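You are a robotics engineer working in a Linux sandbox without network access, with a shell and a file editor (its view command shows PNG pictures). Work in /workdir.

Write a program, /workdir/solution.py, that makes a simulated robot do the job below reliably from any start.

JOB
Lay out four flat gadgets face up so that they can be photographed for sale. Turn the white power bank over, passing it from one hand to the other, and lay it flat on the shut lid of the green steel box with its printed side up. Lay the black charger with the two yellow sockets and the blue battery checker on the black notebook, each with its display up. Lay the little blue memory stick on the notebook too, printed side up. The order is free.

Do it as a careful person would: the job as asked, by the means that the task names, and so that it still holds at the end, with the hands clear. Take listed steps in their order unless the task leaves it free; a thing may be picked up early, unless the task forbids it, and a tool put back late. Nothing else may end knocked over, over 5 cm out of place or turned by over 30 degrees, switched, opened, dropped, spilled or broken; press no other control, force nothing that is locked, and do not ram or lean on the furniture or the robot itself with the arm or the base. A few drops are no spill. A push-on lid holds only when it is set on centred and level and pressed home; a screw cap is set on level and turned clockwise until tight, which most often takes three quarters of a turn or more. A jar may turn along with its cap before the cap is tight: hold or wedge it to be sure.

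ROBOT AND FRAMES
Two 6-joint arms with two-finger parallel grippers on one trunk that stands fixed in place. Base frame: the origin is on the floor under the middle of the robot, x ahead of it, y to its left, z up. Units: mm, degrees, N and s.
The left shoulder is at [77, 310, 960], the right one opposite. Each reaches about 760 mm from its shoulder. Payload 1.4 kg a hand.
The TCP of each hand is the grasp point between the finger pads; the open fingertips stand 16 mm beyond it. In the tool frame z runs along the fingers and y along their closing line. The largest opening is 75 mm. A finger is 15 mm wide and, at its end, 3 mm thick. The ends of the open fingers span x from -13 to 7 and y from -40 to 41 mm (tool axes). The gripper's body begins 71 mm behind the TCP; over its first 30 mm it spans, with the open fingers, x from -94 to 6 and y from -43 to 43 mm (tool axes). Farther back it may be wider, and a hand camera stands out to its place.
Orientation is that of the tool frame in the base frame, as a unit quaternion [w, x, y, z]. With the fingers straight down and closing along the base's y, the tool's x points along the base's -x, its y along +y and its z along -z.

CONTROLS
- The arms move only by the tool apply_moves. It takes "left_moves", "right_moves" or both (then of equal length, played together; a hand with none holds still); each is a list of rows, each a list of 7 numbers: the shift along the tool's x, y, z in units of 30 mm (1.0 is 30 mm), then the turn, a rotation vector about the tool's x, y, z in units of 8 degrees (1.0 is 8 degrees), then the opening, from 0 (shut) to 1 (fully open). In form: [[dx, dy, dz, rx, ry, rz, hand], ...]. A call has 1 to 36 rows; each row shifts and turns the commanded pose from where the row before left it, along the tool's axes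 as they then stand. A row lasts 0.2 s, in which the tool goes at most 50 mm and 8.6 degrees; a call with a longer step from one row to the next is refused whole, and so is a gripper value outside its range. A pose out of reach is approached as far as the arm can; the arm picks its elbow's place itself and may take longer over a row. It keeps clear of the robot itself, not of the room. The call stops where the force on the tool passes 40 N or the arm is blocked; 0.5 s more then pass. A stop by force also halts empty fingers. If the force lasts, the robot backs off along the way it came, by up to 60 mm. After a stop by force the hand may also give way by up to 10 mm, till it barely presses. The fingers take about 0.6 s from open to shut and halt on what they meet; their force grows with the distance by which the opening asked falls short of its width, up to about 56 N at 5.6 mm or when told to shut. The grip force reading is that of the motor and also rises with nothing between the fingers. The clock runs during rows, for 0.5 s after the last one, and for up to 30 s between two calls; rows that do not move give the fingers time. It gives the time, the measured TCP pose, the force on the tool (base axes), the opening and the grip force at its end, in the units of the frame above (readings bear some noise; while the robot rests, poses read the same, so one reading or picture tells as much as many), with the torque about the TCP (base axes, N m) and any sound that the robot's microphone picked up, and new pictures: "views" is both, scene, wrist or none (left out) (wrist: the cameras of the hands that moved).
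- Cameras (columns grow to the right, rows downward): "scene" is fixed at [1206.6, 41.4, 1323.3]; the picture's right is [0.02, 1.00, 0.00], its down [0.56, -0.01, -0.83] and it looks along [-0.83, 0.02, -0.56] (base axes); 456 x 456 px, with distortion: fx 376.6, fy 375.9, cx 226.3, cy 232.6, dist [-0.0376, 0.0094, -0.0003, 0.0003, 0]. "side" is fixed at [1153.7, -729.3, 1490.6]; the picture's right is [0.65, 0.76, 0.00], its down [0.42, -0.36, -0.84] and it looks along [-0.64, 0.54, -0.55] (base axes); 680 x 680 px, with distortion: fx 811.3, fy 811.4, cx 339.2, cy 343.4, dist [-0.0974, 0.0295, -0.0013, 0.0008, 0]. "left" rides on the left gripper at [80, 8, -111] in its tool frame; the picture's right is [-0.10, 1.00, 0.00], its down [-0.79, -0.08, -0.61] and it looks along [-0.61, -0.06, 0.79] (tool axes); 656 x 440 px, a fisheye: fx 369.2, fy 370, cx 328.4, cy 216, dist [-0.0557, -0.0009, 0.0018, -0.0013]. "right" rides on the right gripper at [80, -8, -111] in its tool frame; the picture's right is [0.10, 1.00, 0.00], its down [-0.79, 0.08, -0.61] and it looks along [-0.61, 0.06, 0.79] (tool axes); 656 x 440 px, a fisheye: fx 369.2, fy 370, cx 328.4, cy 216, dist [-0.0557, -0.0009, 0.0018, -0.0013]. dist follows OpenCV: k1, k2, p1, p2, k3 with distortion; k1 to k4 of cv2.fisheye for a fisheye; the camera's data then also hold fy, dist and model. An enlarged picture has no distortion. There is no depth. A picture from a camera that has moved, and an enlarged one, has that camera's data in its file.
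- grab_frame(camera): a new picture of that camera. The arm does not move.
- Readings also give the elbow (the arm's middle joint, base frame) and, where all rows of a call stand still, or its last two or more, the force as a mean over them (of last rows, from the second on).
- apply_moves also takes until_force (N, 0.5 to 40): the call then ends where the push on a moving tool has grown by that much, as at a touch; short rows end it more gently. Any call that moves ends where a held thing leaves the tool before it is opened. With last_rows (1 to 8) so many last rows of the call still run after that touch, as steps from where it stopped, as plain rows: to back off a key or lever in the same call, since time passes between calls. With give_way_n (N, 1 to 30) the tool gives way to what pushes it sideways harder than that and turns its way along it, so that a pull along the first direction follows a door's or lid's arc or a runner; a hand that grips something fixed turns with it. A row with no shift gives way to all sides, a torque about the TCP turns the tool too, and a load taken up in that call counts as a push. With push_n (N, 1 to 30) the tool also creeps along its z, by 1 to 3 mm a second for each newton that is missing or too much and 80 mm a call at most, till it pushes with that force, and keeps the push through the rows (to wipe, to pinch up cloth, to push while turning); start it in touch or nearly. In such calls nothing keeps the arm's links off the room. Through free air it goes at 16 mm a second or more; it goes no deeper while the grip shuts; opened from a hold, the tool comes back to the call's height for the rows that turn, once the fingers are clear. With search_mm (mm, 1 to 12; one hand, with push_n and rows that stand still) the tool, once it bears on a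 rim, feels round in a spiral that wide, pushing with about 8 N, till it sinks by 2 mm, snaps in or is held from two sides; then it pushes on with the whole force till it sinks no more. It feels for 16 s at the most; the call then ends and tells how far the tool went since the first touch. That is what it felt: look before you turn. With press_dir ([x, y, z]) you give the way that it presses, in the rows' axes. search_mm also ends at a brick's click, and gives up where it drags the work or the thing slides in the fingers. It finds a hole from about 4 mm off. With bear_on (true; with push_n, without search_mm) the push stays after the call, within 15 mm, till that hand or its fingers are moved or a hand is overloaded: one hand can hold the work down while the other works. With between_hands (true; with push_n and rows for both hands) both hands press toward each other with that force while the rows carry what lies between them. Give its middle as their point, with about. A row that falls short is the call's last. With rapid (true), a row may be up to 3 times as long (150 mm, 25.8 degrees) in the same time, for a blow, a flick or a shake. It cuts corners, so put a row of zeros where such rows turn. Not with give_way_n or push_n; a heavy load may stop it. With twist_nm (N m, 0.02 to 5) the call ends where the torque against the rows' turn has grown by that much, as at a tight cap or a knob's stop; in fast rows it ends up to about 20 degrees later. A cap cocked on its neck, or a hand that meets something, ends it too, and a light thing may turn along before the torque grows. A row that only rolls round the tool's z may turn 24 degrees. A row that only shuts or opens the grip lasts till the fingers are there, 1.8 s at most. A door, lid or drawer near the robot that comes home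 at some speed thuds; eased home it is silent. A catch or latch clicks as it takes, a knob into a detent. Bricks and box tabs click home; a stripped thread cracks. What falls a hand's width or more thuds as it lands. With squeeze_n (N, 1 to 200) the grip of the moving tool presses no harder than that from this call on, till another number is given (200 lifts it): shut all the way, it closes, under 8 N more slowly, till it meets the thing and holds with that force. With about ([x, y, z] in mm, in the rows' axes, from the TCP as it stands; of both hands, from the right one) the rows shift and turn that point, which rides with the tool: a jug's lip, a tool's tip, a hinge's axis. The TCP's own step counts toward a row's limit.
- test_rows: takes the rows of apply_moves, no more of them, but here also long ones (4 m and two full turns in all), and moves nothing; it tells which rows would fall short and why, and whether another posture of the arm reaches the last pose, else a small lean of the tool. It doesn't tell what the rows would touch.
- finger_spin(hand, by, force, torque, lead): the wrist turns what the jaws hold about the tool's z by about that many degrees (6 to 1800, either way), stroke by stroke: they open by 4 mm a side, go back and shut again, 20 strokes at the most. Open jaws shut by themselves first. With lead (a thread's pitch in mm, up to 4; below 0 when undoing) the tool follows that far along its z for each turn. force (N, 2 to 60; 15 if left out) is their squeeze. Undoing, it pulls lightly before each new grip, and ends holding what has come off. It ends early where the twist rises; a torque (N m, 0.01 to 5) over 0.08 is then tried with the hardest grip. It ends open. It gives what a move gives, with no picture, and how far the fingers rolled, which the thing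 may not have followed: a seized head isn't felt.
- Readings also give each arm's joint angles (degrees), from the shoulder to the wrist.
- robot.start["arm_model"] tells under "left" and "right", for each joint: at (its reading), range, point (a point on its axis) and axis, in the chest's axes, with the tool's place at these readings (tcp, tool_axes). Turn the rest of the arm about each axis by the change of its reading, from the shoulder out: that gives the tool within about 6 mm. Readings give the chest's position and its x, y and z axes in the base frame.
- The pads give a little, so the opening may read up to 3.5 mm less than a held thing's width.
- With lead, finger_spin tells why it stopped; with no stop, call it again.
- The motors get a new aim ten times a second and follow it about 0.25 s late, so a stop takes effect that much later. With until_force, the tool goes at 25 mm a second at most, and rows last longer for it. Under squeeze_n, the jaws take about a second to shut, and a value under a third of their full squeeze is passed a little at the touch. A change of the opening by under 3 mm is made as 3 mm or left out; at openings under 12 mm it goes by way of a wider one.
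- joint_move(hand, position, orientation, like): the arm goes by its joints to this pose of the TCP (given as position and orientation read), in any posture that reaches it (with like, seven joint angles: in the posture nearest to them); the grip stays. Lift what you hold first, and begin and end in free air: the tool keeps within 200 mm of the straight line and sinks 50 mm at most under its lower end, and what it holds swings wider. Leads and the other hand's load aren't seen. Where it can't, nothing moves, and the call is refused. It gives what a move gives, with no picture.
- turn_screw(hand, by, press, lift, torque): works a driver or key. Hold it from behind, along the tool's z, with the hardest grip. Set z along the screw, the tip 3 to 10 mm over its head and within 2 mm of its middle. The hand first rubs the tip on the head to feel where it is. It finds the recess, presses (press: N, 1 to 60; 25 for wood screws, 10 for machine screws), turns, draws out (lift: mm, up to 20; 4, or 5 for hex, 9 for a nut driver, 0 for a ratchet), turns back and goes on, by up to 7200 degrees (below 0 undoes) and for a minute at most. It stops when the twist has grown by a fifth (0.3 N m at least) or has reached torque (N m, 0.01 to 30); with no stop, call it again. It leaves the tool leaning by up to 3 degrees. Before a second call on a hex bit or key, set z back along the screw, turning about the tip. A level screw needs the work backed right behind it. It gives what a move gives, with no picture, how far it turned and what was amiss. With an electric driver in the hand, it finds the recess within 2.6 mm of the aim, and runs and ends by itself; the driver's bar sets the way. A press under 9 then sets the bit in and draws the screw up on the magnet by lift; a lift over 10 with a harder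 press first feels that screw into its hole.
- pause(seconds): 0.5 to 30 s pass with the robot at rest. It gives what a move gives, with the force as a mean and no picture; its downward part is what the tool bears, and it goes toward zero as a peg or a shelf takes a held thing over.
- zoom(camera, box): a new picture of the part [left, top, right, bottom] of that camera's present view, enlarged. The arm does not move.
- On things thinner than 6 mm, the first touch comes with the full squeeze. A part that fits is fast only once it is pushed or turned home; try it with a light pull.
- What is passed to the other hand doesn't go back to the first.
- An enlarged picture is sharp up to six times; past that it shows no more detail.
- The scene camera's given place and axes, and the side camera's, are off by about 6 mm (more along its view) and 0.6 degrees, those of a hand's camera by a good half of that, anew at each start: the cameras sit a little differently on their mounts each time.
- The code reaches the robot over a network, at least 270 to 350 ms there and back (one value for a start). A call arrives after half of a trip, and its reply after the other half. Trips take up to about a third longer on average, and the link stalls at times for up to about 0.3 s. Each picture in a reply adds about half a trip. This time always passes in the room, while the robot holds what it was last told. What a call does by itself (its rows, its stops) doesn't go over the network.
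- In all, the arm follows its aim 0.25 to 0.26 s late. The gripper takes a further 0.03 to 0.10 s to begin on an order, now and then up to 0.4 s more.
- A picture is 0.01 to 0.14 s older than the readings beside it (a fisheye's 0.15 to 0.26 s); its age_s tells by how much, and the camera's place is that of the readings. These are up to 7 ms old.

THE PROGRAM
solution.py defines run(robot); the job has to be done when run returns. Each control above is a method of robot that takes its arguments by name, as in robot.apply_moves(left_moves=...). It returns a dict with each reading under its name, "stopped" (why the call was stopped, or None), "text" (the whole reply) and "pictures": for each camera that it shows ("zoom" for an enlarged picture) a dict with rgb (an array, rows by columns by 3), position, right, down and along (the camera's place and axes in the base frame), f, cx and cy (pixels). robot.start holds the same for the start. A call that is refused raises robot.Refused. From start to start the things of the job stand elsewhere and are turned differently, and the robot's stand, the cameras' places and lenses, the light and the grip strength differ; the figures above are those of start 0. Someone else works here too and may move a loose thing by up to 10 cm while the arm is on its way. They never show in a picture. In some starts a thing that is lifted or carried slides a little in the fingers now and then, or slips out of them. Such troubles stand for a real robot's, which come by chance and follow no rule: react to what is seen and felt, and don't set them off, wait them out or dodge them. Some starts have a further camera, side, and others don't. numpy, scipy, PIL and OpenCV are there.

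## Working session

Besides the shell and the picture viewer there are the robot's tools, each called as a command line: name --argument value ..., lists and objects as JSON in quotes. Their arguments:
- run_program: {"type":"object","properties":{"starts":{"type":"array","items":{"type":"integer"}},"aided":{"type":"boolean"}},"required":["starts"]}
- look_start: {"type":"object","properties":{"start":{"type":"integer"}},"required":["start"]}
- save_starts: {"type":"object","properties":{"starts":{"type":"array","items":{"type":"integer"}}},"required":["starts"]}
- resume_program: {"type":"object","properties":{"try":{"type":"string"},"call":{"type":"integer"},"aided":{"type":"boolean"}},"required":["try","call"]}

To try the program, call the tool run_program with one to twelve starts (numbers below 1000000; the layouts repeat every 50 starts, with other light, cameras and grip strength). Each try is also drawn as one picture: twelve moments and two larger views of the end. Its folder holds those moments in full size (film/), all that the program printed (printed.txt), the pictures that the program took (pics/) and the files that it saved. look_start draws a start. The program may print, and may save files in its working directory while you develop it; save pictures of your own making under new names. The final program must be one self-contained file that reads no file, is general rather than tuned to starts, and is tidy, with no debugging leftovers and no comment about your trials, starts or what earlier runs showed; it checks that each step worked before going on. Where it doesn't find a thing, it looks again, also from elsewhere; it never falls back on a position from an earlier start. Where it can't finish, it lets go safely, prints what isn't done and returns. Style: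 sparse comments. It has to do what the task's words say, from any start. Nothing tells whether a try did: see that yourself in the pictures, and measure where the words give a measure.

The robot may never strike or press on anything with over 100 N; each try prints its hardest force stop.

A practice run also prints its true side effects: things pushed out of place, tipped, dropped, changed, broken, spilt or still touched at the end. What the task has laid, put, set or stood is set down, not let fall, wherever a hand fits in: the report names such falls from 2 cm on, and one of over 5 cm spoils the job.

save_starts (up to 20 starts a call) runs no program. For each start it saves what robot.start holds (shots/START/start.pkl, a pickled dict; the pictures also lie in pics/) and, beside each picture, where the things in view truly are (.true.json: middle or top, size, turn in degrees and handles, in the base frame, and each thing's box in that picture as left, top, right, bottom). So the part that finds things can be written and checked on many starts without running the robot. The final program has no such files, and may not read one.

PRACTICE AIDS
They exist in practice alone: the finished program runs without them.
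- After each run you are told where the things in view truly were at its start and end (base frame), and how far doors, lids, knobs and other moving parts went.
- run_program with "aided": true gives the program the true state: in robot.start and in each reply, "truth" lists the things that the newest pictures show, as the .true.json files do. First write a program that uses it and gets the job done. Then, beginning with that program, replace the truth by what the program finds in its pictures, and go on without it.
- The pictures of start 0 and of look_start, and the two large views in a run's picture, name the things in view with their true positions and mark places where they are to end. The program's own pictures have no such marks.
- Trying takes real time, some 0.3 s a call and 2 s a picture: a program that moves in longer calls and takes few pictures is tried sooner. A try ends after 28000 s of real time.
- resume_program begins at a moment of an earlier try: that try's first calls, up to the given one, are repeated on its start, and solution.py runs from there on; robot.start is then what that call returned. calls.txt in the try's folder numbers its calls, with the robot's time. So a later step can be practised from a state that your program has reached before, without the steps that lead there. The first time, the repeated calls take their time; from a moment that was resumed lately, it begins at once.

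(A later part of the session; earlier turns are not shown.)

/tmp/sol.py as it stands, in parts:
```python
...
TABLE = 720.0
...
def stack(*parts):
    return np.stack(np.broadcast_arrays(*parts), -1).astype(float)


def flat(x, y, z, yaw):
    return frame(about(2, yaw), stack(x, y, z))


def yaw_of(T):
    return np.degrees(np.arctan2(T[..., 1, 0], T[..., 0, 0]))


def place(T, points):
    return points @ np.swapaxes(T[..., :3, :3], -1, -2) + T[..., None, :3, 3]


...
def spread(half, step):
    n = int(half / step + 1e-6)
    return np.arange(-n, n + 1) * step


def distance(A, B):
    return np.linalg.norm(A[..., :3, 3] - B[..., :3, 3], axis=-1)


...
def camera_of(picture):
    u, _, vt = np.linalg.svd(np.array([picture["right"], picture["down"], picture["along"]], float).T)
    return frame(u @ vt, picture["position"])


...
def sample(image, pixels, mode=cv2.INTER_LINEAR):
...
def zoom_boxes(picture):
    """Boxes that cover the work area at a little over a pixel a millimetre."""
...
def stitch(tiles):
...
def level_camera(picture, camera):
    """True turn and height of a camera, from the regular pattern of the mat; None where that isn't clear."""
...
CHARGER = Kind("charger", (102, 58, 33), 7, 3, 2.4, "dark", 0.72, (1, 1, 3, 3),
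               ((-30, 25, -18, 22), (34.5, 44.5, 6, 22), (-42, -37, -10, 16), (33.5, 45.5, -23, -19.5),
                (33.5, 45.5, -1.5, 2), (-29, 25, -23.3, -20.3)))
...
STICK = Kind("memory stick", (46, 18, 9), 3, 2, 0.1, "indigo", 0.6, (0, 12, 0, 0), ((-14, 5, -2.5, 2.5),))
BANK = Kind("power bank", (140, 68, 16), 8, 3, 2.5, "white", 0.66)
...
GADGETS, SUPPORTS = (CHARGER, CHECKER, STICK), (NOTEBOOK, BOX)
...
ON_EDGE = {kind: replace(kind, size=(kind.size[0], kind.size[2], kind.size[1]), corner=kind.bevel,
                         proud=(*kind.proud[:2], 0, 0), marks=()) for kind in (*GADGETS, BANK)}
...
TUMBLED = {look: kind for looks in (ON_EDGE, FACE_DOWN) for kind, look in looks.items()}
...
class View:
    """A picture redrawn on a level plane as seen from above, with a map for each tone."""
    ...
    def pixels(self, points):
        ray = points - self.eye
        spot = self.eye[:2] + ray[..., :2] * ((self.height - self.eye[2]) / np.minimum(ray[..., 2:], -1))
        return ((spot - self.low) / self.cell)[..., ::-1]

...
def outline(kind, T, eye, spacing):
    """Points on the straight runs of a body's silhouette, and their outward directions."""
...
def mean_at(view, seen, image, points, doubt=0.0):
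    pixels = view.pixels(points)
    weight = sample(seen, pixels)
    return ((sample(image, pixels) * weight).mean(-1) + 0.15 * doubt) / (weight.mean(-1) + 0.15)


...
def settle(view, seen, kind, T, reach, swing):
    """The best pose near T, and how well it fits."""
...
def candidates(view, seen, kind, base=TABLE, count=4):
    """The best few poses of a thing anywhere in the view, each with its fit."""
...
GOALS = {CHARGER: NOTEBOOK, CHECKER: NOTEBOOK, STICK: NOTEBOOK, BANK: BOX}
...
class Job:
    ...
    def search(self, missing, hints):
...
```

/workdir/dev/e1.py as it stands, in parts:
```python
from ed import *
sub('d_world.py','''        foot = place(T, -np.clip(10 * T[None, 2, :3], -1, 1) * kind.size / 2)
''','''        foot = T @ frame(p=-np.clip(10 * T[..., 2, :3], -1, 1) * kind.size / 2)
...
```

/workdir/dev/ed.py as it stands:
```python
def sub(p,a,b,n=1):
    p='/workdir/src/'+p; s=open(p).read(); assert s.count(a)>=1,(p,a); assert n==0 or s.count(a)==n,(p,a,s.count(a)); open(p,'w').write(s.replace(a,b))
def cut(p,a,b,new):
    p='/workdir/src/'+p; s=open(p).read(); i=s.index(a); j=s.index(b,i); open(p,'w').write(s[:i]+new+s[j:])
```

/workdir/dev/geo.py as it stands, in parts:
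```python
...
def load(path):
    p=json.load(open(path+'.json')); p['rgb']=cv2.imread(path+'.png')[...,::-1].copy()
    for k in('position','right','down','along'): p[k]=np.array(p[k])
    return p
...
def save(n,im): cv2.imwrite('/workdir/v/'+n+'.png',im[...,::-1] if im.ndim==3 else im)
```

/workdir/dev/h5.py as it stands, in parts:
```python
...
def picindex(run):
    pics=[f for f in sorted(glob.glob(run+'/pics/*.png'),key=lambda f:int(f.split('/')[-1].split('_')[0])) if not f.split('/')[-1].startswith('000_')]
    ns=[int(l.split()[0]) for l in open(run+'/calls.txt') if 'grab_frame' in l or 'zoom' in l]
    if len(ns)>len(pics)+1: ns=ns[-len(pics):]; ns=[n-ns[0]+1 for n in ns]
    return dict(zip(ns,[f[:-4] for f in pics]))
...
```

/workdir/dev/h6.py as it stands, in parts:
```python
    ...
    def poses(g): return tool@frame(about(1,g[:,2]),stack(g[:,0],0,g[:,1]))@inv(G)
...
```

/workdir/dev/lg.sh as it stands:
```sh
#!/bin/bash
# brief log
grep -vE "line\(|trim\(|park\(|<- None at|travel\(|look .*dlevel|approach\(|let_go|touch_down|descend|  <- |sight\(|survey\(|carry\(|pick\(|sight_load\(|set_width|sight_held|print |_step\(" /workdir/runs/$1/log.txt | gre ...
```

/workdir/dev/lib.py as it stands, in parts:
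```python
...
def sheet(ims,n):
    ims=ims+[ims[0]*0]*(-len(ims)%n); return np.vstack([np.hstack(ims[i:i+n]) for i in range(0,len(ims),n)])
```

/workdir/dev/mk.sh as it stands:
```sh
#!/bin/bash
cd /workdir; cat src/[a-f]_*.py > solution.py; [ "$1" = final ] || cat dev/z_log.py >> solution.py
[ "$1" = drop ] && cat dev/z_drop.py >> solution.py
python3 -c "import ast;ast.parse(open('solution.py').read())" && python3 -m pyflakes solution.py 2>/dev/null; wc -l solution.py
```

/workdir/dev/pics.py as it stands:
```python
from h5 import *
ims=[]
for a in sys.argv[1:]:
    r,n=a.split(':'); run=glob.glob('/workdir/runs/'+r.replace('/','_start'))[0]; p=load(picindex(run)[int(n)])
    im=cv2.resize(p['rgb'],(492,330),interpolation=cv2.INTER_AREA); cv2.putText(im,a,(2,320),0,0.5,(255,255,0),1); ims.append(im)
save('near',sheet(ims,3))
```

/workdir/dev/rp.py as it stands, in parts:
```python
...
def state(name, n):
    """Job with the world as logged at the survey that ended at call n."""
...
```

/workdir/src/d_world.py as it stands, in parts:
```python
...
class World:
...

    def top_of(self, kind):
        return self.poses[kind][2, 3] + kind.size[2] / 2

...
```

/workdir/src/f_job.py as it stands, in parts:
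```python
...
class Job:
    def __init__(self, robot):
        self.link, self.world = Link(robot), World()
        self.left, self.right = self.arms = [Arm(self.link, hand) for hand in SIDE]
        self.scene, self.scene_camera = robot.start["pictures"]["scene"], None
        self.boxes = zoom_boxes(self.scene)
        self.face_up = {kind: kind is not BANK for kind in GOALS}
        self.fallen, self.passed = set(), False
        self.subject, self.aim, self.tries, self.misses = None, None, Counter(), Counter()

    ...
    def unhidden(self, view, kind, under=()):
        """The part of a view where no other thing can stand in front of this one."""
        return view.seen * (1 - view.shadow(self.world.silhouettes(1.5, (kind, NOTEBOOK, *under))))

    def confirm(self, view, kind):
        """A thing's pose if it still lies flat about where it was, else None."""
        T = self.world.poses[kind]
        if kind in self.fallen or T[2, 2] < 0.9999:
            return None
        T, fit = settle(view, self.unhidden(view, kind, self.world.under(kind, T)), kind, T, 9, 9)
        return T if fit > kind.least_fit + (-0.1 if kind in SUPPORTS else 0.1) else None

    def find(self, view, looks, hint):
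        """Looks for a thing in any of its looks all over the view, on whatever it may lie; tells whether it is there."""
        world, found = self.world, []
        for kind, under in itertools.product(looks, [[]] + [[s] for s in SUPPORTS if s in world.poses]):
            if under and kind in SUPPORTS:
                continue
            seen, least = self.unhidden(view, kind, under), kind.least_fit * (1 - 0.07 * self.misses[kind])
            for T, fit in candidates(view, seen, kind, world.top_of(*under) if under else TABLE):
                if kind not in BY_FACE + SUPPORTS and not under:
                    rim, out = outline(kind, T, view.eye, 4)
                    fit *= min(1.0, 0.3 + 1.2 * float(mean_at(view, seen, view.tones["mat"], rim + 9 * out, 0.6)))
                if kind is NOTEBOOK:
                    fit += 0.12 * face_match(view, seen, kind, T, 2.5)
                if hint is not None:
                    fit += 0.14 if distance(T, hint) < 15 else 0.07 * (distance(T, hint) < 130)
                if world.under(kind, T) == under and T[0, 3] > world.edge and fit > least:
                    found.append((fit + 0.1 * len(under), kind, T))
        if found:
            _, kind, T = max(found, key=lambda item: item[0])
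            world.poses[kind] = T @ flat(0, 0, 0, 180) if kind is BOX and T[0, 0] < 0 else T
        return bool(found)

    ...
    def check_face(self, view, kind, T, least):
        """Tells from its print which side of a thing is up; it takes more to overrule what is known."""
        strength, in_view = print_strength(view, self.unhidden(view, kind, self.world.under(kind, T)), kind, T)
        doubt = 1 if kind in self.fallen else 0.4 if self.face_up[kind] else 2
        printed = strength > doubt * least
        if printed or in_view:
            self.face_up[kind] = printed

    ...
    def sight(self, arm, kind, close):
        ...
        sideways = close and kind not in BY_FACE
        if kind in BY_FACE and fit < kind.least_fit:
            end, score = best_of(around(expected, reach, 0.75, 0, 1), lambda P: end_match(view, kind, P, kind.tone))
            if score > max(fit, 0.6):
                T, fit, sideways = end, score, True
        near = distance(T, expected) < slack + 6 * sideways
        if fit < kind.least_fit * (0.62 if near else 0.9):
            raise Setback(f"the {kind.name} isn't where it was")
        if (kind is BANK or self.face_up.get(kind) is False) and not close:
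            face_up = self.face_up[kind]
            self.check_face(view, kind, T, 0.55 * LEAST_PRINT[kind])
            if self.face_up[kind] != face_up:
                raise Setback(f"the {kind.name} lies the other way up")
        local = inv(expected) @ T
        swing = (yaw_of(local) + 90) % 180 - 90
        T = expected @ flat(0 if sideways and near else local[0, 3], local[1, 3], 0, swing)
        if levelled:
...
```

View /workdir/v/near.png

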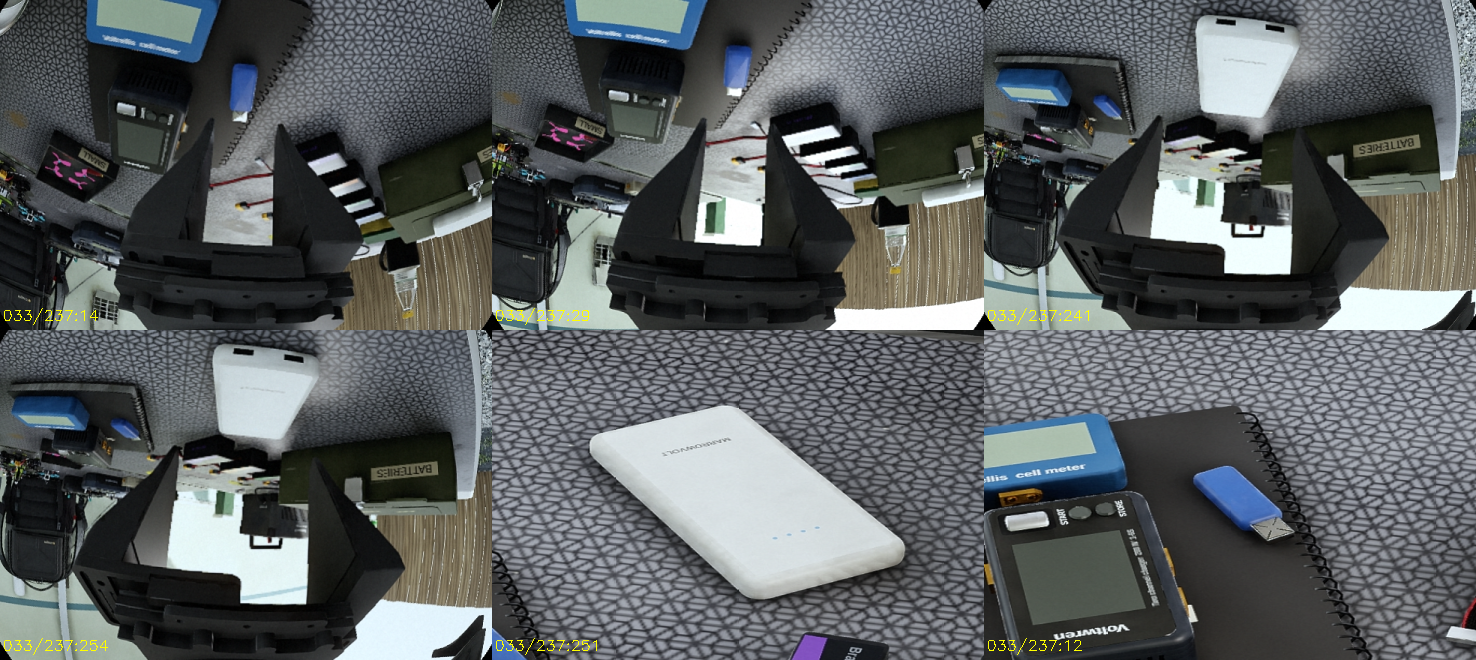

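```bash
cd /workdir/dev && python3 - <<'E'
from ed import *
sub('f_job.py','self.fallen, self.passed = set(), False','self.fallen, self.face_told, self.passed = set(), {}, False')
sub('f_job.py','''        if printed or in_view:
            self.face_up[kind] = printed''','''        self.face_told[kind] = printed or in_view
        if self.face_told[kind]:
            self.face_up[kind] = printed''')
sub('f_job.py','if (kind is BANK or self.face_up.get(kind) is False) and not close:','if kind is BANK and not (close or self.face_told[kind]):')
sub('f_job.py','''        T = self.world.poses[kind]
        if kind in self.fallen or T[2, 2] < 0.9999:
            return None
        T, fit = settle(view, self.unhidden(view, kind, self.world.under(kind, T)), kind, T, 9, 9)''','''        T = self.world.poses[kind]
        under = self.world.under(kind, T)
        if kind in self.fallen or T[2, 2] < 0.9999 or abs(T[2, 3] - kind.size[2] / 2 - self.world.top_of(*under)) > 3:
            return None
        T, fit = settle(view, self.unhidden(view, kind, under), kind, T, 9, 9)''')
sub('f_job.py','world.top_of(*under) if under else TABLE','world.top_of(*under)')
sub('d_world.py','''    def top_of(self, kind):
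        return self.poses[kind][2, 3] + kind.size[2] / 2''','''    def top_of(self, *kinds):
        return max([self.poses[kind][2, 3] + kind.size[2] / 2 for kind in kinds], default=TABLE)''')
E
./mk.sh
```

```text
2000 solution.py
```

resume_program --try "030_start237" --call 238

```text
start 237: the program ran to its end; ended at 789 s after 225 calls; force stops 1, the hardest at 40 N; side effects: none; picture: runs/034_start237/film.png
truly, at the start (base frame, mm): power bank middle [429.0, 42.0, 728.0], turned 87.0 degrees; battery box lid middle [419.0, 198.0, 792.0], turned to -0.0 degrees (shut 0.0, open 105.0); black dual charger middle [387.0, -261.0, 736.0], turned 123.0 degrees; notebook middle [628.0, -121.0, 726.0], turned -61.0 degrees; blue battery checker middle [418.0, -60.0, 729.0], turned -51.0 degrees; usb stick middle [398.0, -383.0, 724.0], turned -165.0 degrees; battery box catch middle [420.0, 117.0, 799.0], turned to 0.0 degrees (shut 0.0, open 90.0); green steel battery box middle [420.0, 194.0, 757.0], turned 0.0 degrees; dual charger current roller middle [354.0, -237.0, 751.0], turned to -0.0 degrees (shut 0.0, open 360.0); dual charger start key middle [371.0, -226.0, 753.0], slid to -0.0 (shut 0.0, open 2.0); battery checker socket middle [399.0, -75.0, 729.0], slid to -0.0 (shut 0.0, open 0.0); dual charger right socket middle [404.0, -234.0, 734.0], slid to -0.0 (shut 0.0, open 0.0); dual charger left socket middle [419.0, -257.0, 734.0], slid to -0.0 (shut 0.0, open 0.0); orange flight battery middle [601.0, 98.0, 733.0], turned 1.0 degrees; purple flight battery middle [601.0, 32.0, 733.0], turned -4.0 degrees; green flight battery middle [601.0, 162.0, 733.0], turned -2.0 degrees
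truly, at the end (base frame, mm): power bank middle [415.0, 206.0, 801.0], turned 89.0 degrees; battery box lid middle [418.0, 200.0, 792.0], turned to -0.0 degrees (shut 0.0, open 105.0); black dual charger middle [665.0, -117.0, 749.0], turned -152.0 degrees; notebook middle [628.0, -121.0, 726.0], turned -61.0 degrees; blue battery checker middle [579.0, -179.0, 742.0], turned 119.0 degrees; usb stick middle [547.0, -108.0, 737.0], turned 29.0 degrees; green steel battery box middle [420.0, 196.0, 757.0], turned -1.0 degrees; battery box catch middle [419.0, 119.0, 799.0], turned to 0.0 degrees (shut 0.0, open 90.0); kitchen scale middle [380.0, -600.0, 729.0], turned -90.0 degrees; sponge middle [585.0, 350.0, 736.0]; mug middle [585.0, 460.0, 767.0], turned 30.0 degrees; kitchen scale tare button middle [294.0, -655.0, 739.0], slid to -0.0 (shut 0.0, open 2.0); blue flight battery middle [601.0, 228.0, 733.0], turned 3.0 degrees
truly, parts that move: battery box lid turns from 0 (shut) to 105 (open) degrees: -0 at the start, -0 to -0 on the way, -0 at the end; battery box catch turns from 0 (shut) to 90 (open) degrees: 0 at the start, 0 to 0 on the way, 0 at the end; dual charger current roller turns from 0 (shut) to 360 (open) degrees: -0 at the start, -0 to -0 on the way, -0 at the end; dual charger start key slides from 0 (shut) to 2 (open) mm: -0 at the start, -0 to -0 on the way, -0 at the end; battery checker socket slides from 0 (shut) to 0 (open) mm: -0 at the start, -0 to -0 on the way, -0 at the end; dual charger right socket slides from 0 (shut) to 0 (open) mm: -0 at the start, -0 to -0 on the way, -0 at the end; dual charger left socket slides from 0 (shut) to 0 (open) mm: -0 at the start, -0 to -0 on the way, -0 at the end; kitchen scale tare button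 slides from 0 (shut) to 2 (open) mm: -0 at the start, -0 to -0 on the way, -0 at the end
Setback: the right hand doesn't settle over the power bank
Setback: the right hand doesn't settle over the power bank
Setback: the left arm was stopped: stopped in row 1 (left hand): the force on the tool passed its limit at 40 N (the readings are from after the stop); the commanded pose is now the measured one
Done: all four things lie in their places.
calls 225 t 783
```

```bash
cd /workdir && dev/lg.sh 034_start237 190 | grep -vE "settle (charger|checker|notebook|box)" | head -52; grep -B12 "STOPPED" runs/034_start237/log.txt | sed -E 's/^ *([0-9]+) +[0-9.]+ +/\1 /' | cut -c1-170
```

```text
8 register(left)
9 settle memory stick [580.3 -94.1 737.5 y44.5] -> ([514.7 -93.6 737.5 y-140.7], -0.01)
9 register(right)
10 settle memory stick [580.3 -94.1 737.5 y44.5] -> ([579.8 -159.7 737.5 y39.3], -0.30)
14 settle memory stick [580.3 -94.1 737.5 y44.5] -> ([583.0 -98.6 737.5 y-135.6], 0.96)
16 settle memory stick [580.3 -94.1 737.5 y44.4] -> ([580.7 -94.3 737.5 y-135.8], 0.78)
20 pass_over(memory stick)
20 plan_pass(memory stick, right, ([-21.7  -0.  -11.5] [ 31.3   0.  177.3]), left, <6.2 0.0 13.1 az-0.0 t-25.0 r0.0>) -> ([400.  60. 930.] [-89.4  11.8  11.8]) 
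23 held [11.4  4.2 -4.5  1.4  1.6  0.9] 0.92
23 take_over(memory stick, ([410.1  52.6 921.6] [-88.5  14.   11.2]), <6.2 0.0 13.1 az-0.0 t-25.0 r0.0>)
26 held [-3.3 -0.9  2.7  0.3 -0.4 -0. ] 1.00
29 held [ 0.3 -0.6  2.   0.   0.1  0.1] 1.00
35 set_aside(left)
35 lay(left, [435.0 -60.0 724.5 y40.0], None, False)
50 register(right)
51 settle memory stick [431.7 -66.9 724.5 y37.8] -> ([432.0 -64.7 724.5 y37.5], 0.85)
53 plan_gadget((left, right), (memory stick)) -> Carry(memory stick,right,cost 1.2,to [541.7 -118.4 737.5 y29.1],grasp <-6.8 0.0 13.2 az-0.0 t-20.0 r0.0>,notebook) 
55 settle memory stick [431.7 -66.9 724.5 y37.8] -> ([429.8 -68.3 724.5 y37.3], 0.97)
59 settle memory stick [431.7 -66.9 724.5 y37.3] -> ([431.9 -66.8 724.5 y37.8], 0.83)
63 lay(right, [541.7 -118.4 737.5 y29.1], notebook)
65 follow_support(right, notebook)
77 register(right)
78 settle memory stick [538.9 -118.9 737.5 y29.2] -> ([521.1 -182.1 737.5 y-156.0], -0.01)
81 reckon_command(right) -> None at <321.3 122.5 890.4 az-0.9 t-38.3 r-5.1> w74.8 F[ 0.  -1.6 -0.3]
81 reckon_command(right) -> None at <321.3 122.5 890.4 az-0.9 t-38.3 r-5.1> w74.8 F[ 0.  -1.6 -0.3]
82 settle power bank [411.1 198.4 801.0 y0.3] -> ([425.1 201.0 801.0 y0.2], 0.72)
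83 reckon_command(right) -> None at <322.2 122.0 888.8 az-0.7 t-39.0 r-5.4> w74.8 F[-2.6 -6.  -0.8]
84 reckon_command(right) -> None at <322.2 122.1 888.8 az-0.7 t-39.0 r-5.4> w74.8 F[-1.8 -6.6 -1.3]
85 reckon_command(right) -> None at <322.2 122.2 888.8 az-0.7 t-39.0 r-5.4> w74.8 F[-2.  -6.4 -0.3]
86 reckon_command(right) -> None at <322.2 122.2 888.8 az-0.7 t-39.0 r-5.4> w74.8 F[-0.4 -5.7 -1. ]
87 reckon_command(right) -> None at <322.2 122.3 888.8 az-0.6 t-39.0 r-5.4> w74.8 F[-1.3 -5.5 -0.4]
88 settle power bank [425.6 200.2 801.0 y0.2] -> ([417.7 200.0 801.0 y0.3], 0.80)
89 reckon_command(right) -> None at <322.2 122.6 889.8 az-0.7 t-39.0 r-5.3> w74.8 F[-1.8 -5.9 -0.1]
90 reckon_command(right) -> None at <322.1 122.7 889.9 az-0.7 t-39.0 r-5.3> w74.8 F[-1.8 -5.4 -0.7]
91 reckon_command(right) -> None at <322.1 122.7 889.9 az-0.7 t-39.0 r-5.3> w74.8 F[-1.6 -5.3  0. ]
92 reckon_command(right) -> None at <322.1 122.7 889.9 az-0.7 t-39.0 r-5.3> w74.8 F[-1.7 -6.1 -0.1]
93 reckon_command(right) -> None at <322.1 122.8 889.9 az-0.7 t-39.0 r-5.3> w74.8 F[-0.6 -4.1 -0.3]
94 settle power bank [425.6 200.2 801.0 y0.3] -> ([417.8 199.8 801.0 y0.3], 0.78)
95 reckon_command(right) -> None at <322.2 123.1 889.9 az-0.7 t-39.0 r-5.4> w74.8 F[-0.5 -5.1  0.1]
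96 reckon_command(right) -> None at <322.2 123.1 889.9 az-0.6 t-39.0 r-5.4> w74.8 F[-1.5 -5.3 -1.4]
97 reckon_command(right) -> None at <322.2 123.2 889.9 az-0.6 t-39.0 r-5.4> w74.8 F[-0.9 -4.4 -1.4]
98 reckon_command(right) -> None at <322.2 123.2 889.9 az-0.6 t-39.0 r-5.4> w74.8 F[-2.  -5.  -1.2]
99 reckon_command(right) -> None at <322.2 123.2 889.9 az-0.6 t-39.0 r-5.4> w74.8 F[-1.5 -5.8 -0.3]
100 settle power bank [425.6 200.2 801.0 y0.3] -> ([417.8 200.2 801.0 y0.3], 0.79)
101 reckon_command(right) -> None at <322.3 123.2 890.0 az-0.6 t-39.0 r-5.3> w74.8 F[-1.3 -5.1 -0.3]
102 reckon_command(right) -> None at <322.3 123.2 890.0 az-0.6 t-39.0 r-5.3> w74.8 F[-0.9 -4.9 -0.3]
103 reckon_command(right) -> None at <322.3 123.2 890.0 az-0.6 t-39.0 r-5.3> w74.8 F[-1.2 -4.3 -0.3]
104 reckon_command(right) -> None at <322.3 123.2 890.0 az-0.6 t-39.0 r-5.3> w74.8 F[-1.6 -4.1 -0.3]
105 reckon_command(right) -> None at <322.3 123.3 890.0 az-0.6 t-39.0 r-5.3> w74.8 F[-1.2 -4.  -0.4]
106 settle power bank [425.6 200.2 801.0 y0.3] -> ([417.8 200.1 801.0 y0.4], 0.79)
106 recover()
118 reckon_command(right) -> None at <317.4 122.0 891.6 az-0.9 t-38.2 r-5.4> w74.8 F[-1.8 -9.4 -1.2]
208 <- None at <383.7 200.9 844.7 az-0.5 t-37.0 r-0.2> w67.6 F[ 0.3 -0.6  0.2]
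209 look left dlevel [ 2.   0.4  0.1 -0.1]
209 follow_support(left, box)
210 settle box [418.4 196.2 756.5 y-0.8] -> ([419.4 196.1 756.5 y-0.9], 0.90)
210 <- [0.0 0.0 0.0 y0.0] 
211 line(left, <380.8 201.7 837.6 az-0.8 t-36.0 r0.0>) -> None at <381.3 200.5 839.1 az-0.8 t-36.4 r-0.4> w67.6 F[ 0.  -0.8 -0.7]
211 trim(left, <380.8 201.7 837.6 az-0.8 t-36.0 r0.0>, (6, 4, 6, 2, 2, 2), 1) -> None [ 1.3  1.2  0.9 -0.4  0.4  0.2]
212 line(left, <380.8 201.7 819.6 az-0.8 t-36.0 r0.0>, 8) -> None at <380.9 200.6 822.2 az-0.8 t-36.4 r-0.3> w67.6 F[-0.5 -0.7  0.8]
212 trim(left, <380.8 201.7 819.6 az-0.8 t-36.0 r0.0>, (3, 2, 3, 1.20, 1.20, 1.20), 3) -> None [ 1.7  1.1  2.  -0.3  0.4  0.2]
212 touch_down(left, <380.8 201.7 809.6 az-0.8 t-36.0 r0.0>, 5)
213 line(left, <380.8 201.7 804.6 az-0.8 t-36.0 r0.0>, 4, None) -> None at <377.4 201.9 809.8 az-1.1 t-35.8 r-0.0> w67.6 F[-4.5 -1.7  8.2]
213 <- <380.8 201.7 804.6 az-0.8 t-36.0 r0.0> at <377.4 201.9 809.8 az-1.1 t-35.8 r-0.0> w67.6 F[-4.5 -1.7  8.2]
214 STOPPED stopped in row 1 (left hand): the force on the tool passed its limit at 40 N (the readings are from after the stop); the commanded pose is now the measured on
```

resume_program --try "030_start251" --call 298

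```text
start 251: the program ran to its end; ended at 1242 s after 353 calls; force stops 0; side effects: usb stick tipped; dual charger was dropped, not set down; black dual charger was let fall 7 cm into its place; picture: runs/035_start251/film.png
truly, at the start (base frame, mm): power bank middle [429.0, 142.0, 728.0], turned 87.0 degrees; battery box lid middle [419.0, 298.0, 792.0], turned to -0.0 degrees (shut 0.0, open 105.0); black dual charger middle [366.0, -285.0, 736.0], turned 40.0 degrees; notebook middle [660.0, -8.0, 726.0], turned -105.0 degrees; blue battery checker middle [298.0, 55.0, 729.0], turned 121.0 degrees; usb stick middle [390.0, -96.0, 724.0], turned 104.0 degrees; battery box catch middle [420.0, 217.0, 799.0], turned to 0.0 degrees (shut 0.0, open 90.0); dual charger current roller middle [386.0, -250.0, 751.0], turned to -0.0 degrees (shut 0.0, open 360.0); dual charger power inlet middle [362.0, -250.0, 734.0], slid to -0.0 (shut 0.0, open 0.0); dual charger start key middle [398.0, -265.0, 753.0], slid to -0.0 (shut 0.0, open 2.0); battery checker socket middle [319.0, 67.0, 729.0], slid to -0.0 (shut 0.0, open 0.0); dual charger right socket middle [395.0, -299.0, 734.0], slid to -0.0 (shut 0.0, open 0.0); dual charger left socket middle [374.0, -317.0, 734.0], slid to -0.0 (shut 0.0, open 0.0); green steel battery box middle [420.0, 294.0, 757.0], turned 0.0 degrees; steel parts dish middle [605.0, -235.0, 741.0], turned -90.0 degrees; purple flight battery middle [601.0, 132.0, 733.0], turned -4.0 degrees
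truly, at the end (base frame, mm): power bank middle [417.0, 314.0, 801.0], turned -89.0 degrees; battery box lid middle [419.0, 298.0, 792.0], turned to -0.0 degrees (shut 0.0, open 105.0); black dual charger middle [529.0, -109.0, 753.0], turned 3.0 degrees; notebook middle [660.0, -8.0, 726.0], turned -105.0 degrees; blue battery checker middle [641.0, 24.0, 742.0], turned 165.0 degrees; usb stick middle [565.0, -26.0, 737.0], turned -105.0 degrees; battery box catch middle [420.0, 217.0, 799.0], turned to 0.0 degrees (shut 0.0, open 90.0); green steel battery box middle [420.0, 294.0, 757.0], turned 0.0 degrees; kitchen scale middle [380.0, -500.0, 729.0], turned -90.0 degrees; kitchen scale tare button middle [294.0, -555.0, 739.0], slid to -0.0 (shut 0.0, open 2.0); dual charger left socket middle [514.0, -113.0, 782.0], slid to -0.0 (shut 0.0, open 0.0); dual charger right socket middle [542.0, -111.0, 783.0], slid to -0.0 (shut 0.0, open 0.0); blue flight battery middle [601.0, 328.0, 733.0], turned 3.0 degrees; green flight battery middle [601.0, 262.0, 733.0], turned -2.0 degrees; orange flight battery middle [601.0, 198.0, 733.0], turned 1.0 degrees
truly, parts that move: battery box lid turns from 0 (shut) to 105 (open) degrees: -0 at the start, -0 to -0 on the way, -0 at the end; battery box catch turns from 0 (shut) to 90 (open) degrees: 0 at the start, 0 to 0 on the way, 0 at the end; dual charger current roller turns from 0 (shut) to 360 (open) degrees: -0 at the start, -0 to -0 on the way, -0 at the end; dual charger power inlet slides from 0 (shut) to 0 (open) mm: -0 at the start, -0 to -0 on the way, -0 at the end; dual charger start key slides from 0 (shut) to 2 (open) mm: -0 at the start, -0 to -0 on the way, -0 at the end; battery checker socket slides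 from 0 (shut) to 0 (open) mm: -0 at the start, -0 to 0.3 on the way, -0 at the end; dual charger right socket slides from 0 (shut) to 0 (open) mm: -0 at the start, -0 to -0 on the way, -0 at the end; dual charger left socket slides from 0 (shut) to 0 (open) mm: -0 at the start, -0 to -0 on the way, -0 at the end
Setback: the memory stick stood on its edge
Setback: the charger isn't where it was
Setback: the charger was moved
Setback: the charger isn't where it was
Setback: the charger isn't where it was
Setback: the charger isn't where it was
Setback: the charger isn't where it was
Setback: the charger isn't where it was
Setback: the charger isn't where it was
Setback: the charger isn't where it was
Setback: the charger isn't where it was
Setback: the charger isn't where it was
Setback: the charger isn't where it was
Not done: the charger doesn't lie on the notebook
calls 353 t 1232
```

```bash
cd /workdir && grep -E "print mem|<- None .*edge|!! sight|tipping|turning_step\(|pass_over\(|lay\(" runs/035_start251/log.txt | sed -E 's/^ *([0-9]+) +[0-9.]+ +/\1 /; s/box\[[^]]*\] //; s/notebook\[[^]]*\] //; s/bank\[[^]]*\] //; s/checker\[[^]]*\] //' | cut -c1-150 | head -30; cd dev; python3 - <<'E'
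from h5 import *
run='/workdir/runs/035_start251'; idx=picindex(run); ns=sorted(idx)
import re
L=open(run+'/log.txt').read().split('\n')
n=[int(l.split()[0]) for l in L if 'settle charger' in l and 'sight' in ''.join(L[L.index(l)-2:L.index(l)])][:2]
m=[int(l.split()[0]) for l in L if 'print memory' in l]
os.system('python3 pics.py '+' '.join(f'035/251:{k}' for k in n+[m[-1]]))
E
```

```text
47 print memory stick True 0.079
47 <- None stick[404.7 -75.7 724.5 y-88.3] edge 261.0
55 lay(left, ([384.6 -93.3 729.7] [-38.2  21.5 -56.1]), None, False)
74 print memory stick True 0.089
74 <- None charger[562.8 169.0 736.5 y-89.6] stick[378.1 -72.3 724.5 y-65.4] edge 261.0
84 lay(right, [557.4 -20.7 737.5 y74.9], notebook)
102 print memory stick True 0.072
102 <- None stick[557.9 -7.9 737.5 y75.4] charger[562.8 169.0 736.5 y-89.6] edge 261.0
107 !! sight: Setback the charger isn't where it was
118 print memory stick True 0.080
118 <- None stick[558.0 -7.5 737.5 y75.5] charger[562.8 168.8 736.5 y-89.6] edge 260.0
131 print memory stick True 0.070
131 <- None stick[558.0 -7.9 737.5 y75.6] charger[563.0 168.8 736.5 y-90.0] edge 261.0
133 !! sight: Setback the charger isn't where it was
144 print memory stick True 0.078
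144 <- None stick[558.0 -7.8 737.5 y75.3] charger[562.8 169.0 736.5 y-89.6] edge 261.0
146 !! sight: Setback the charger isn't where it was
157 print memory stick True 0.076
157 <- None stick[558.1 -7.1 737.5 y75.8] charger[563.0 168.8 736.5 y-90.0] edge 261.0
159 !! sight: Setback the charger isn't where it was
170 print memory stick True 0.077
170 <- None stick[558.1 -7.4 737.5 y75.4] charger[562.8 169.0 736.5 y-89.6] edge 261.0
175 !! sight: Setback the charger isn't where it was
186 print memory stick True 0.082
186 <- None stick[558.1 -7.4 737.5 y75.7] charger[562.8 169.0 736.5 y-89.6] edge 260.0
188 !! sight: Setback the charger isn't where it was
199 print memory stick True 0.082
199 <- None stick[558.0 -7.7 737.5 y75.7] charger[562.8 169.0 736.5 y-89.6] edge 260.0
201 !! sight: Setback the charger isn't where it was
212 print memory stick True 0.083
```

View /workdir/v/near.png

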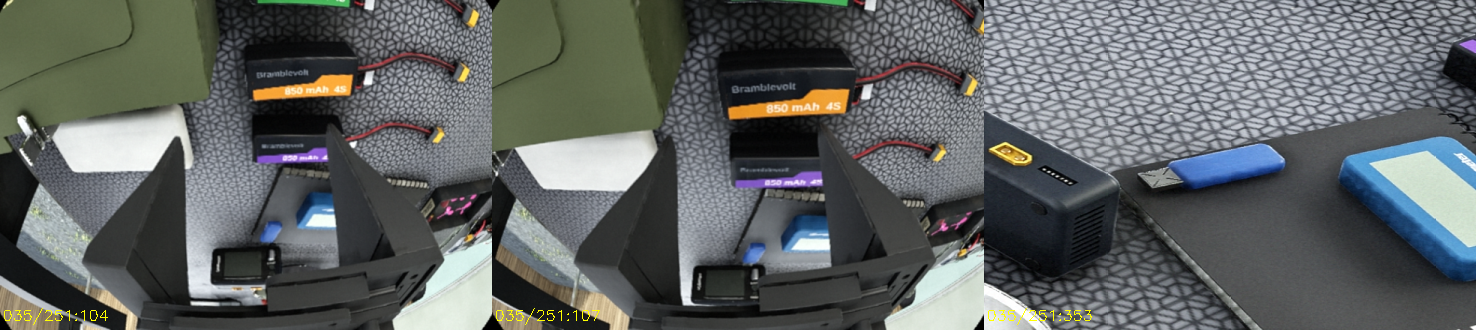

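```bash
cd /workdir/dev && cat > t31.py <<'E'
from rp import *
from multiprocessing import Pool
def scores(j,kind):
    w,view=j.world,j.view; out=[]
    for look in [l for l in TUMBLED if TUMBLED[l] is kind]:
        for under in [[]]+[[s] for s in SUPPORTS if s in w.poses]:
            seen=j.unhidden(view,look,under)
            for T,fit in candidates(view,seen,look,w.top_of(*under)):
                if not under:
                    rim,o=outline(look,T,view.eye,4); fit*=min(1.0,0.3+1.2*float(mean_at(view,seen,view.tones['mat'],rim+9*o,0.6)))
                if w.under(look,T)==under and T[0,3]>w.edge: out.append((round(fit,2),'edge' if look in ON_EDGE.values() else 'down',[u.name for u in under],T[:2,3].round(),round(yaw_of(T))))
    return sorted(out,key=lambda x:-x[0])
def job(a):
    j=state(a,30); return a,[(k.name[:6],(scores(j,k) or [(0,)])[0]) for k in GOALS]
if __name__=='__main__':
    for a,n,k in (('030/251',353,CHARGER),('022/170',150,BANK),('030/251',202,STICK),('030/239',190,STICK)):
        j=state(a,n); j.world.poses.pop(k,None); print(a,k.name,scores(j,k)[:3])
    names=[f'031/{s}' for s in range(254,264)]+[f'026/{s}' for s in range(30,40)]+[f'027/{s}' for s in range(221,233)]
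    with Pool(6) as p:
        for a,r in p.map(job,names):
            r=[x for x in r if x[1][0]>0.5]
            if r: print(a,r)
E
time OMP_NUM_THREADS=1 python3 t31.py 2>&1 | cut -c1-260
```

```text
030/251 charger [(0.72, 'down', [], array([826., -32.]), 90), (0.57, 'edge', ['notebook'], array([738., -51.]), 79), (0.54, 'down', [], array([517., -91.]), 5)]
022/170 power bank []
030/251 memory stick [(0.97, 'edge', [], array([415., -77.]), 111), (0.96, 'edge', [], array([415., -77.]), 111), (0.9, 'edge', [], array([414., -75.]), 111)]
030/239 memory stick [(0.99, 'edge', [], array([ 461., -148.]), 83), (0.99, 'edge', [], array([ 461., -148.]), 83), (0.99, 'edge', [], array([ 461., -148.]), 83)]
031/255 [('charge', (0.55, 'down', [], array([ 662., -366.]), 25)), ('power ', (0.56, 'edge', [], array([238., 360.]), 96))]
031/256 [('charge', (0.54, 'edge', ['notebook'], array([617.,   1.]), 165))]
031/257 [('charge', (0.58, 'down', [], array([ 388., -534.]), 0))]
031/258 [('charge', (0.59, 'down', [], array([ 443., -545.]), 4))]
031/259 [('charge', (0.55, 'down', [], array([587.,  80.]), 90))]
031/260 [('charge', (0.64, 'edge', ['notebook'], array([584.,   2.]), 83))]
031/261 [('charge', (0.59, 'edge', [], array([ 712., -257.]), 64))]
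031/263 [('charge', (0.61, 'down', [], array([833., -34.]), 90))]
026/30 [('charge', (0.6, 'edge', ['notebook'], array([675., -94.]), 87)), ('power ', (0.58, 'edge', [], array([ 457., -457.]), 0))]
026/31 [('charge', (0.72, 'edge', ['notebook'], array([ 603., -150.]), 0))]
026/32 [('charge', (0.6, 'down', [], array([833., -30.]), 90)), ('power ', (0.54, 'edge', [], array([ 274., -132.]), 97))]
026/33 [('charge', (0.73, 'down', [], array([830., -87.]), 90))]
026/35 [('charge', (0.53, 'edge', ['notebook'], array([686., -97.]), 90))]
026/36 [('power ', (0.54, 'edge', [], array([ 249., -333.]), 97))]
026/37 [('charge', (0.67, 'down', [], array([ 439., -541.]), 3))]
026/38 [('charge', (0.63, 'edge', ['notebook'], array([691., -41.]), 98)), ('power ', (0.58, 'edge', [], array([ 234., -154.]), 95))]
026/39 [('charge', (0.6, 'edge', ['notebook'], array([ 519., -132.]), 92))]
027/221 [('charge', (0.63, 'edge', [], array([ 402., -479.]), 0))]
027/222 [('charge', (0.63, 'down', [], array([838., -89.]), 93))]
027/223 [('charge', (0.55, 'edge', ['notebook'], array([613., -46.]), 90)), ('checke', (0.52, 'edge', [], array([671., 330.]), 3))]
027/224 [('charge', (0.57, 'down', [], array([833., -29.]), 90))]
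027/225 [('charge', (0.62, 'down', [], array([ 397., -539.]), 0))]
027/226 [('charge', (0.63, 'edge', ['notebook'], array([774., -38.]), 83))]
027/227 [('charge', (0.64, 'down', [], array([ 785., -139.]), 90))]
027/228 [('charge', (0.55, 'edge', ['notebook'], array([489., -76.]), 83))]
027/229 [('charge', (0.55, 'edge', [], array([ 779., -311.]), 74)), ('power ', (0.55, 'edge', [], array([ 411., -474.]), 0))]
027/230 [('charge', (0.57, 'edge', ['notebook'], array([ 573., -112.]), 173))]
027/231 [('charge', (0.73, 'edge', ['notebook'], array([ 569., -153.]), 1))]
real	1m40.723s
user	3m9.303s
sys	0m1.623s
```

```bash
cd /workdir/dev && cat > t32.py <<'E'
from rp import *
from multiprocessing import Pool
def items(run):
    idx=picindex(run); L=open(run+'/log.txt').read().split('\n'); out=[]
    first=[k for k in sorted(idx) if 'zoom' in idx[k]]; cnt=next(c for c,(a,b) in enumerate(zip(first,first[1:]),1) if b!=a+1)
    sc=glob.glob(run+'/pics/*_scene.png'); cnt=len(zoom_boxes(load(sc[0][:-4])))
    cam=level_camera(stitch([load(idx[k]) for k in first[:cnt]]),camera_of(load(idx[first[0]]))); last=None
    for i,l in enumerate(L):
        if ' print memory stick True' in l and ' edge ' in L[i+1]:
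            n=int(l.split()[0]); T=flat(*map(float,re.search(r'stick\[(\S+) (\S+) (\S+) y(\S+)\]',L[i+1]).groups()))
            if last is not None and distance(T,last)<3: continue
            last=T; v=View(stitch([load(idx[n])]),cam,T[:2,3]-60,T[:2,3]+60,0.4,T[2,3])
            x,y=np.meshgrid(spread(34,0.4),spread(16,0.4)); 
            out.append(dict(name=run.split('/')[-1].replace('_start','/')+f':{n}',old=float(l.split()[-1]),view=v,T=T,im=sample(v.rgb,v.pixels(place(T,stack(x,y,4.5).reshape(-1,3))).reshape(x.shape+(2,)))))
    return out
if __name__=='__main__':
    runs=[r for r in sorted(glob.glob('/workdir/runs/0[23]*')) if int(r.split('/')[-1][:3])>=23 and os.path.exists(r+'/log.txt')]
    with Pool(6) as p: D=sum(p.map(items,runs),[])
    for d in D:
        d['view'].tones=d['view'].edges=None
    pickle.dump(D,open('/tmp/stick.pkl','wb')); print(len(D))
    D.sort(key=lambda d:d['old']); ims=[]
    for d in D[:32]:
        im=d['im'].copy(); cv2.putText(im,f"{d['name']} {d['old']:.2f}",(1,76),0,0.4,(255,255,0),1); ims.append(im)
    save('a',sheet(ims,8))
E
OMP_NUM_THREADS=1 python3 t32.py
```

```text
Traceback (most recent call last):
  File "/workdir/dev/t32.py", line 18, in <module>
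    with Pool(6) as p: D=sum(p.map(items,runs),[])
                         ~~~^^^^^^^^^^^^^^^^^^^^^^
TypeError: can only concatenate list (not "NoneType") to list
```

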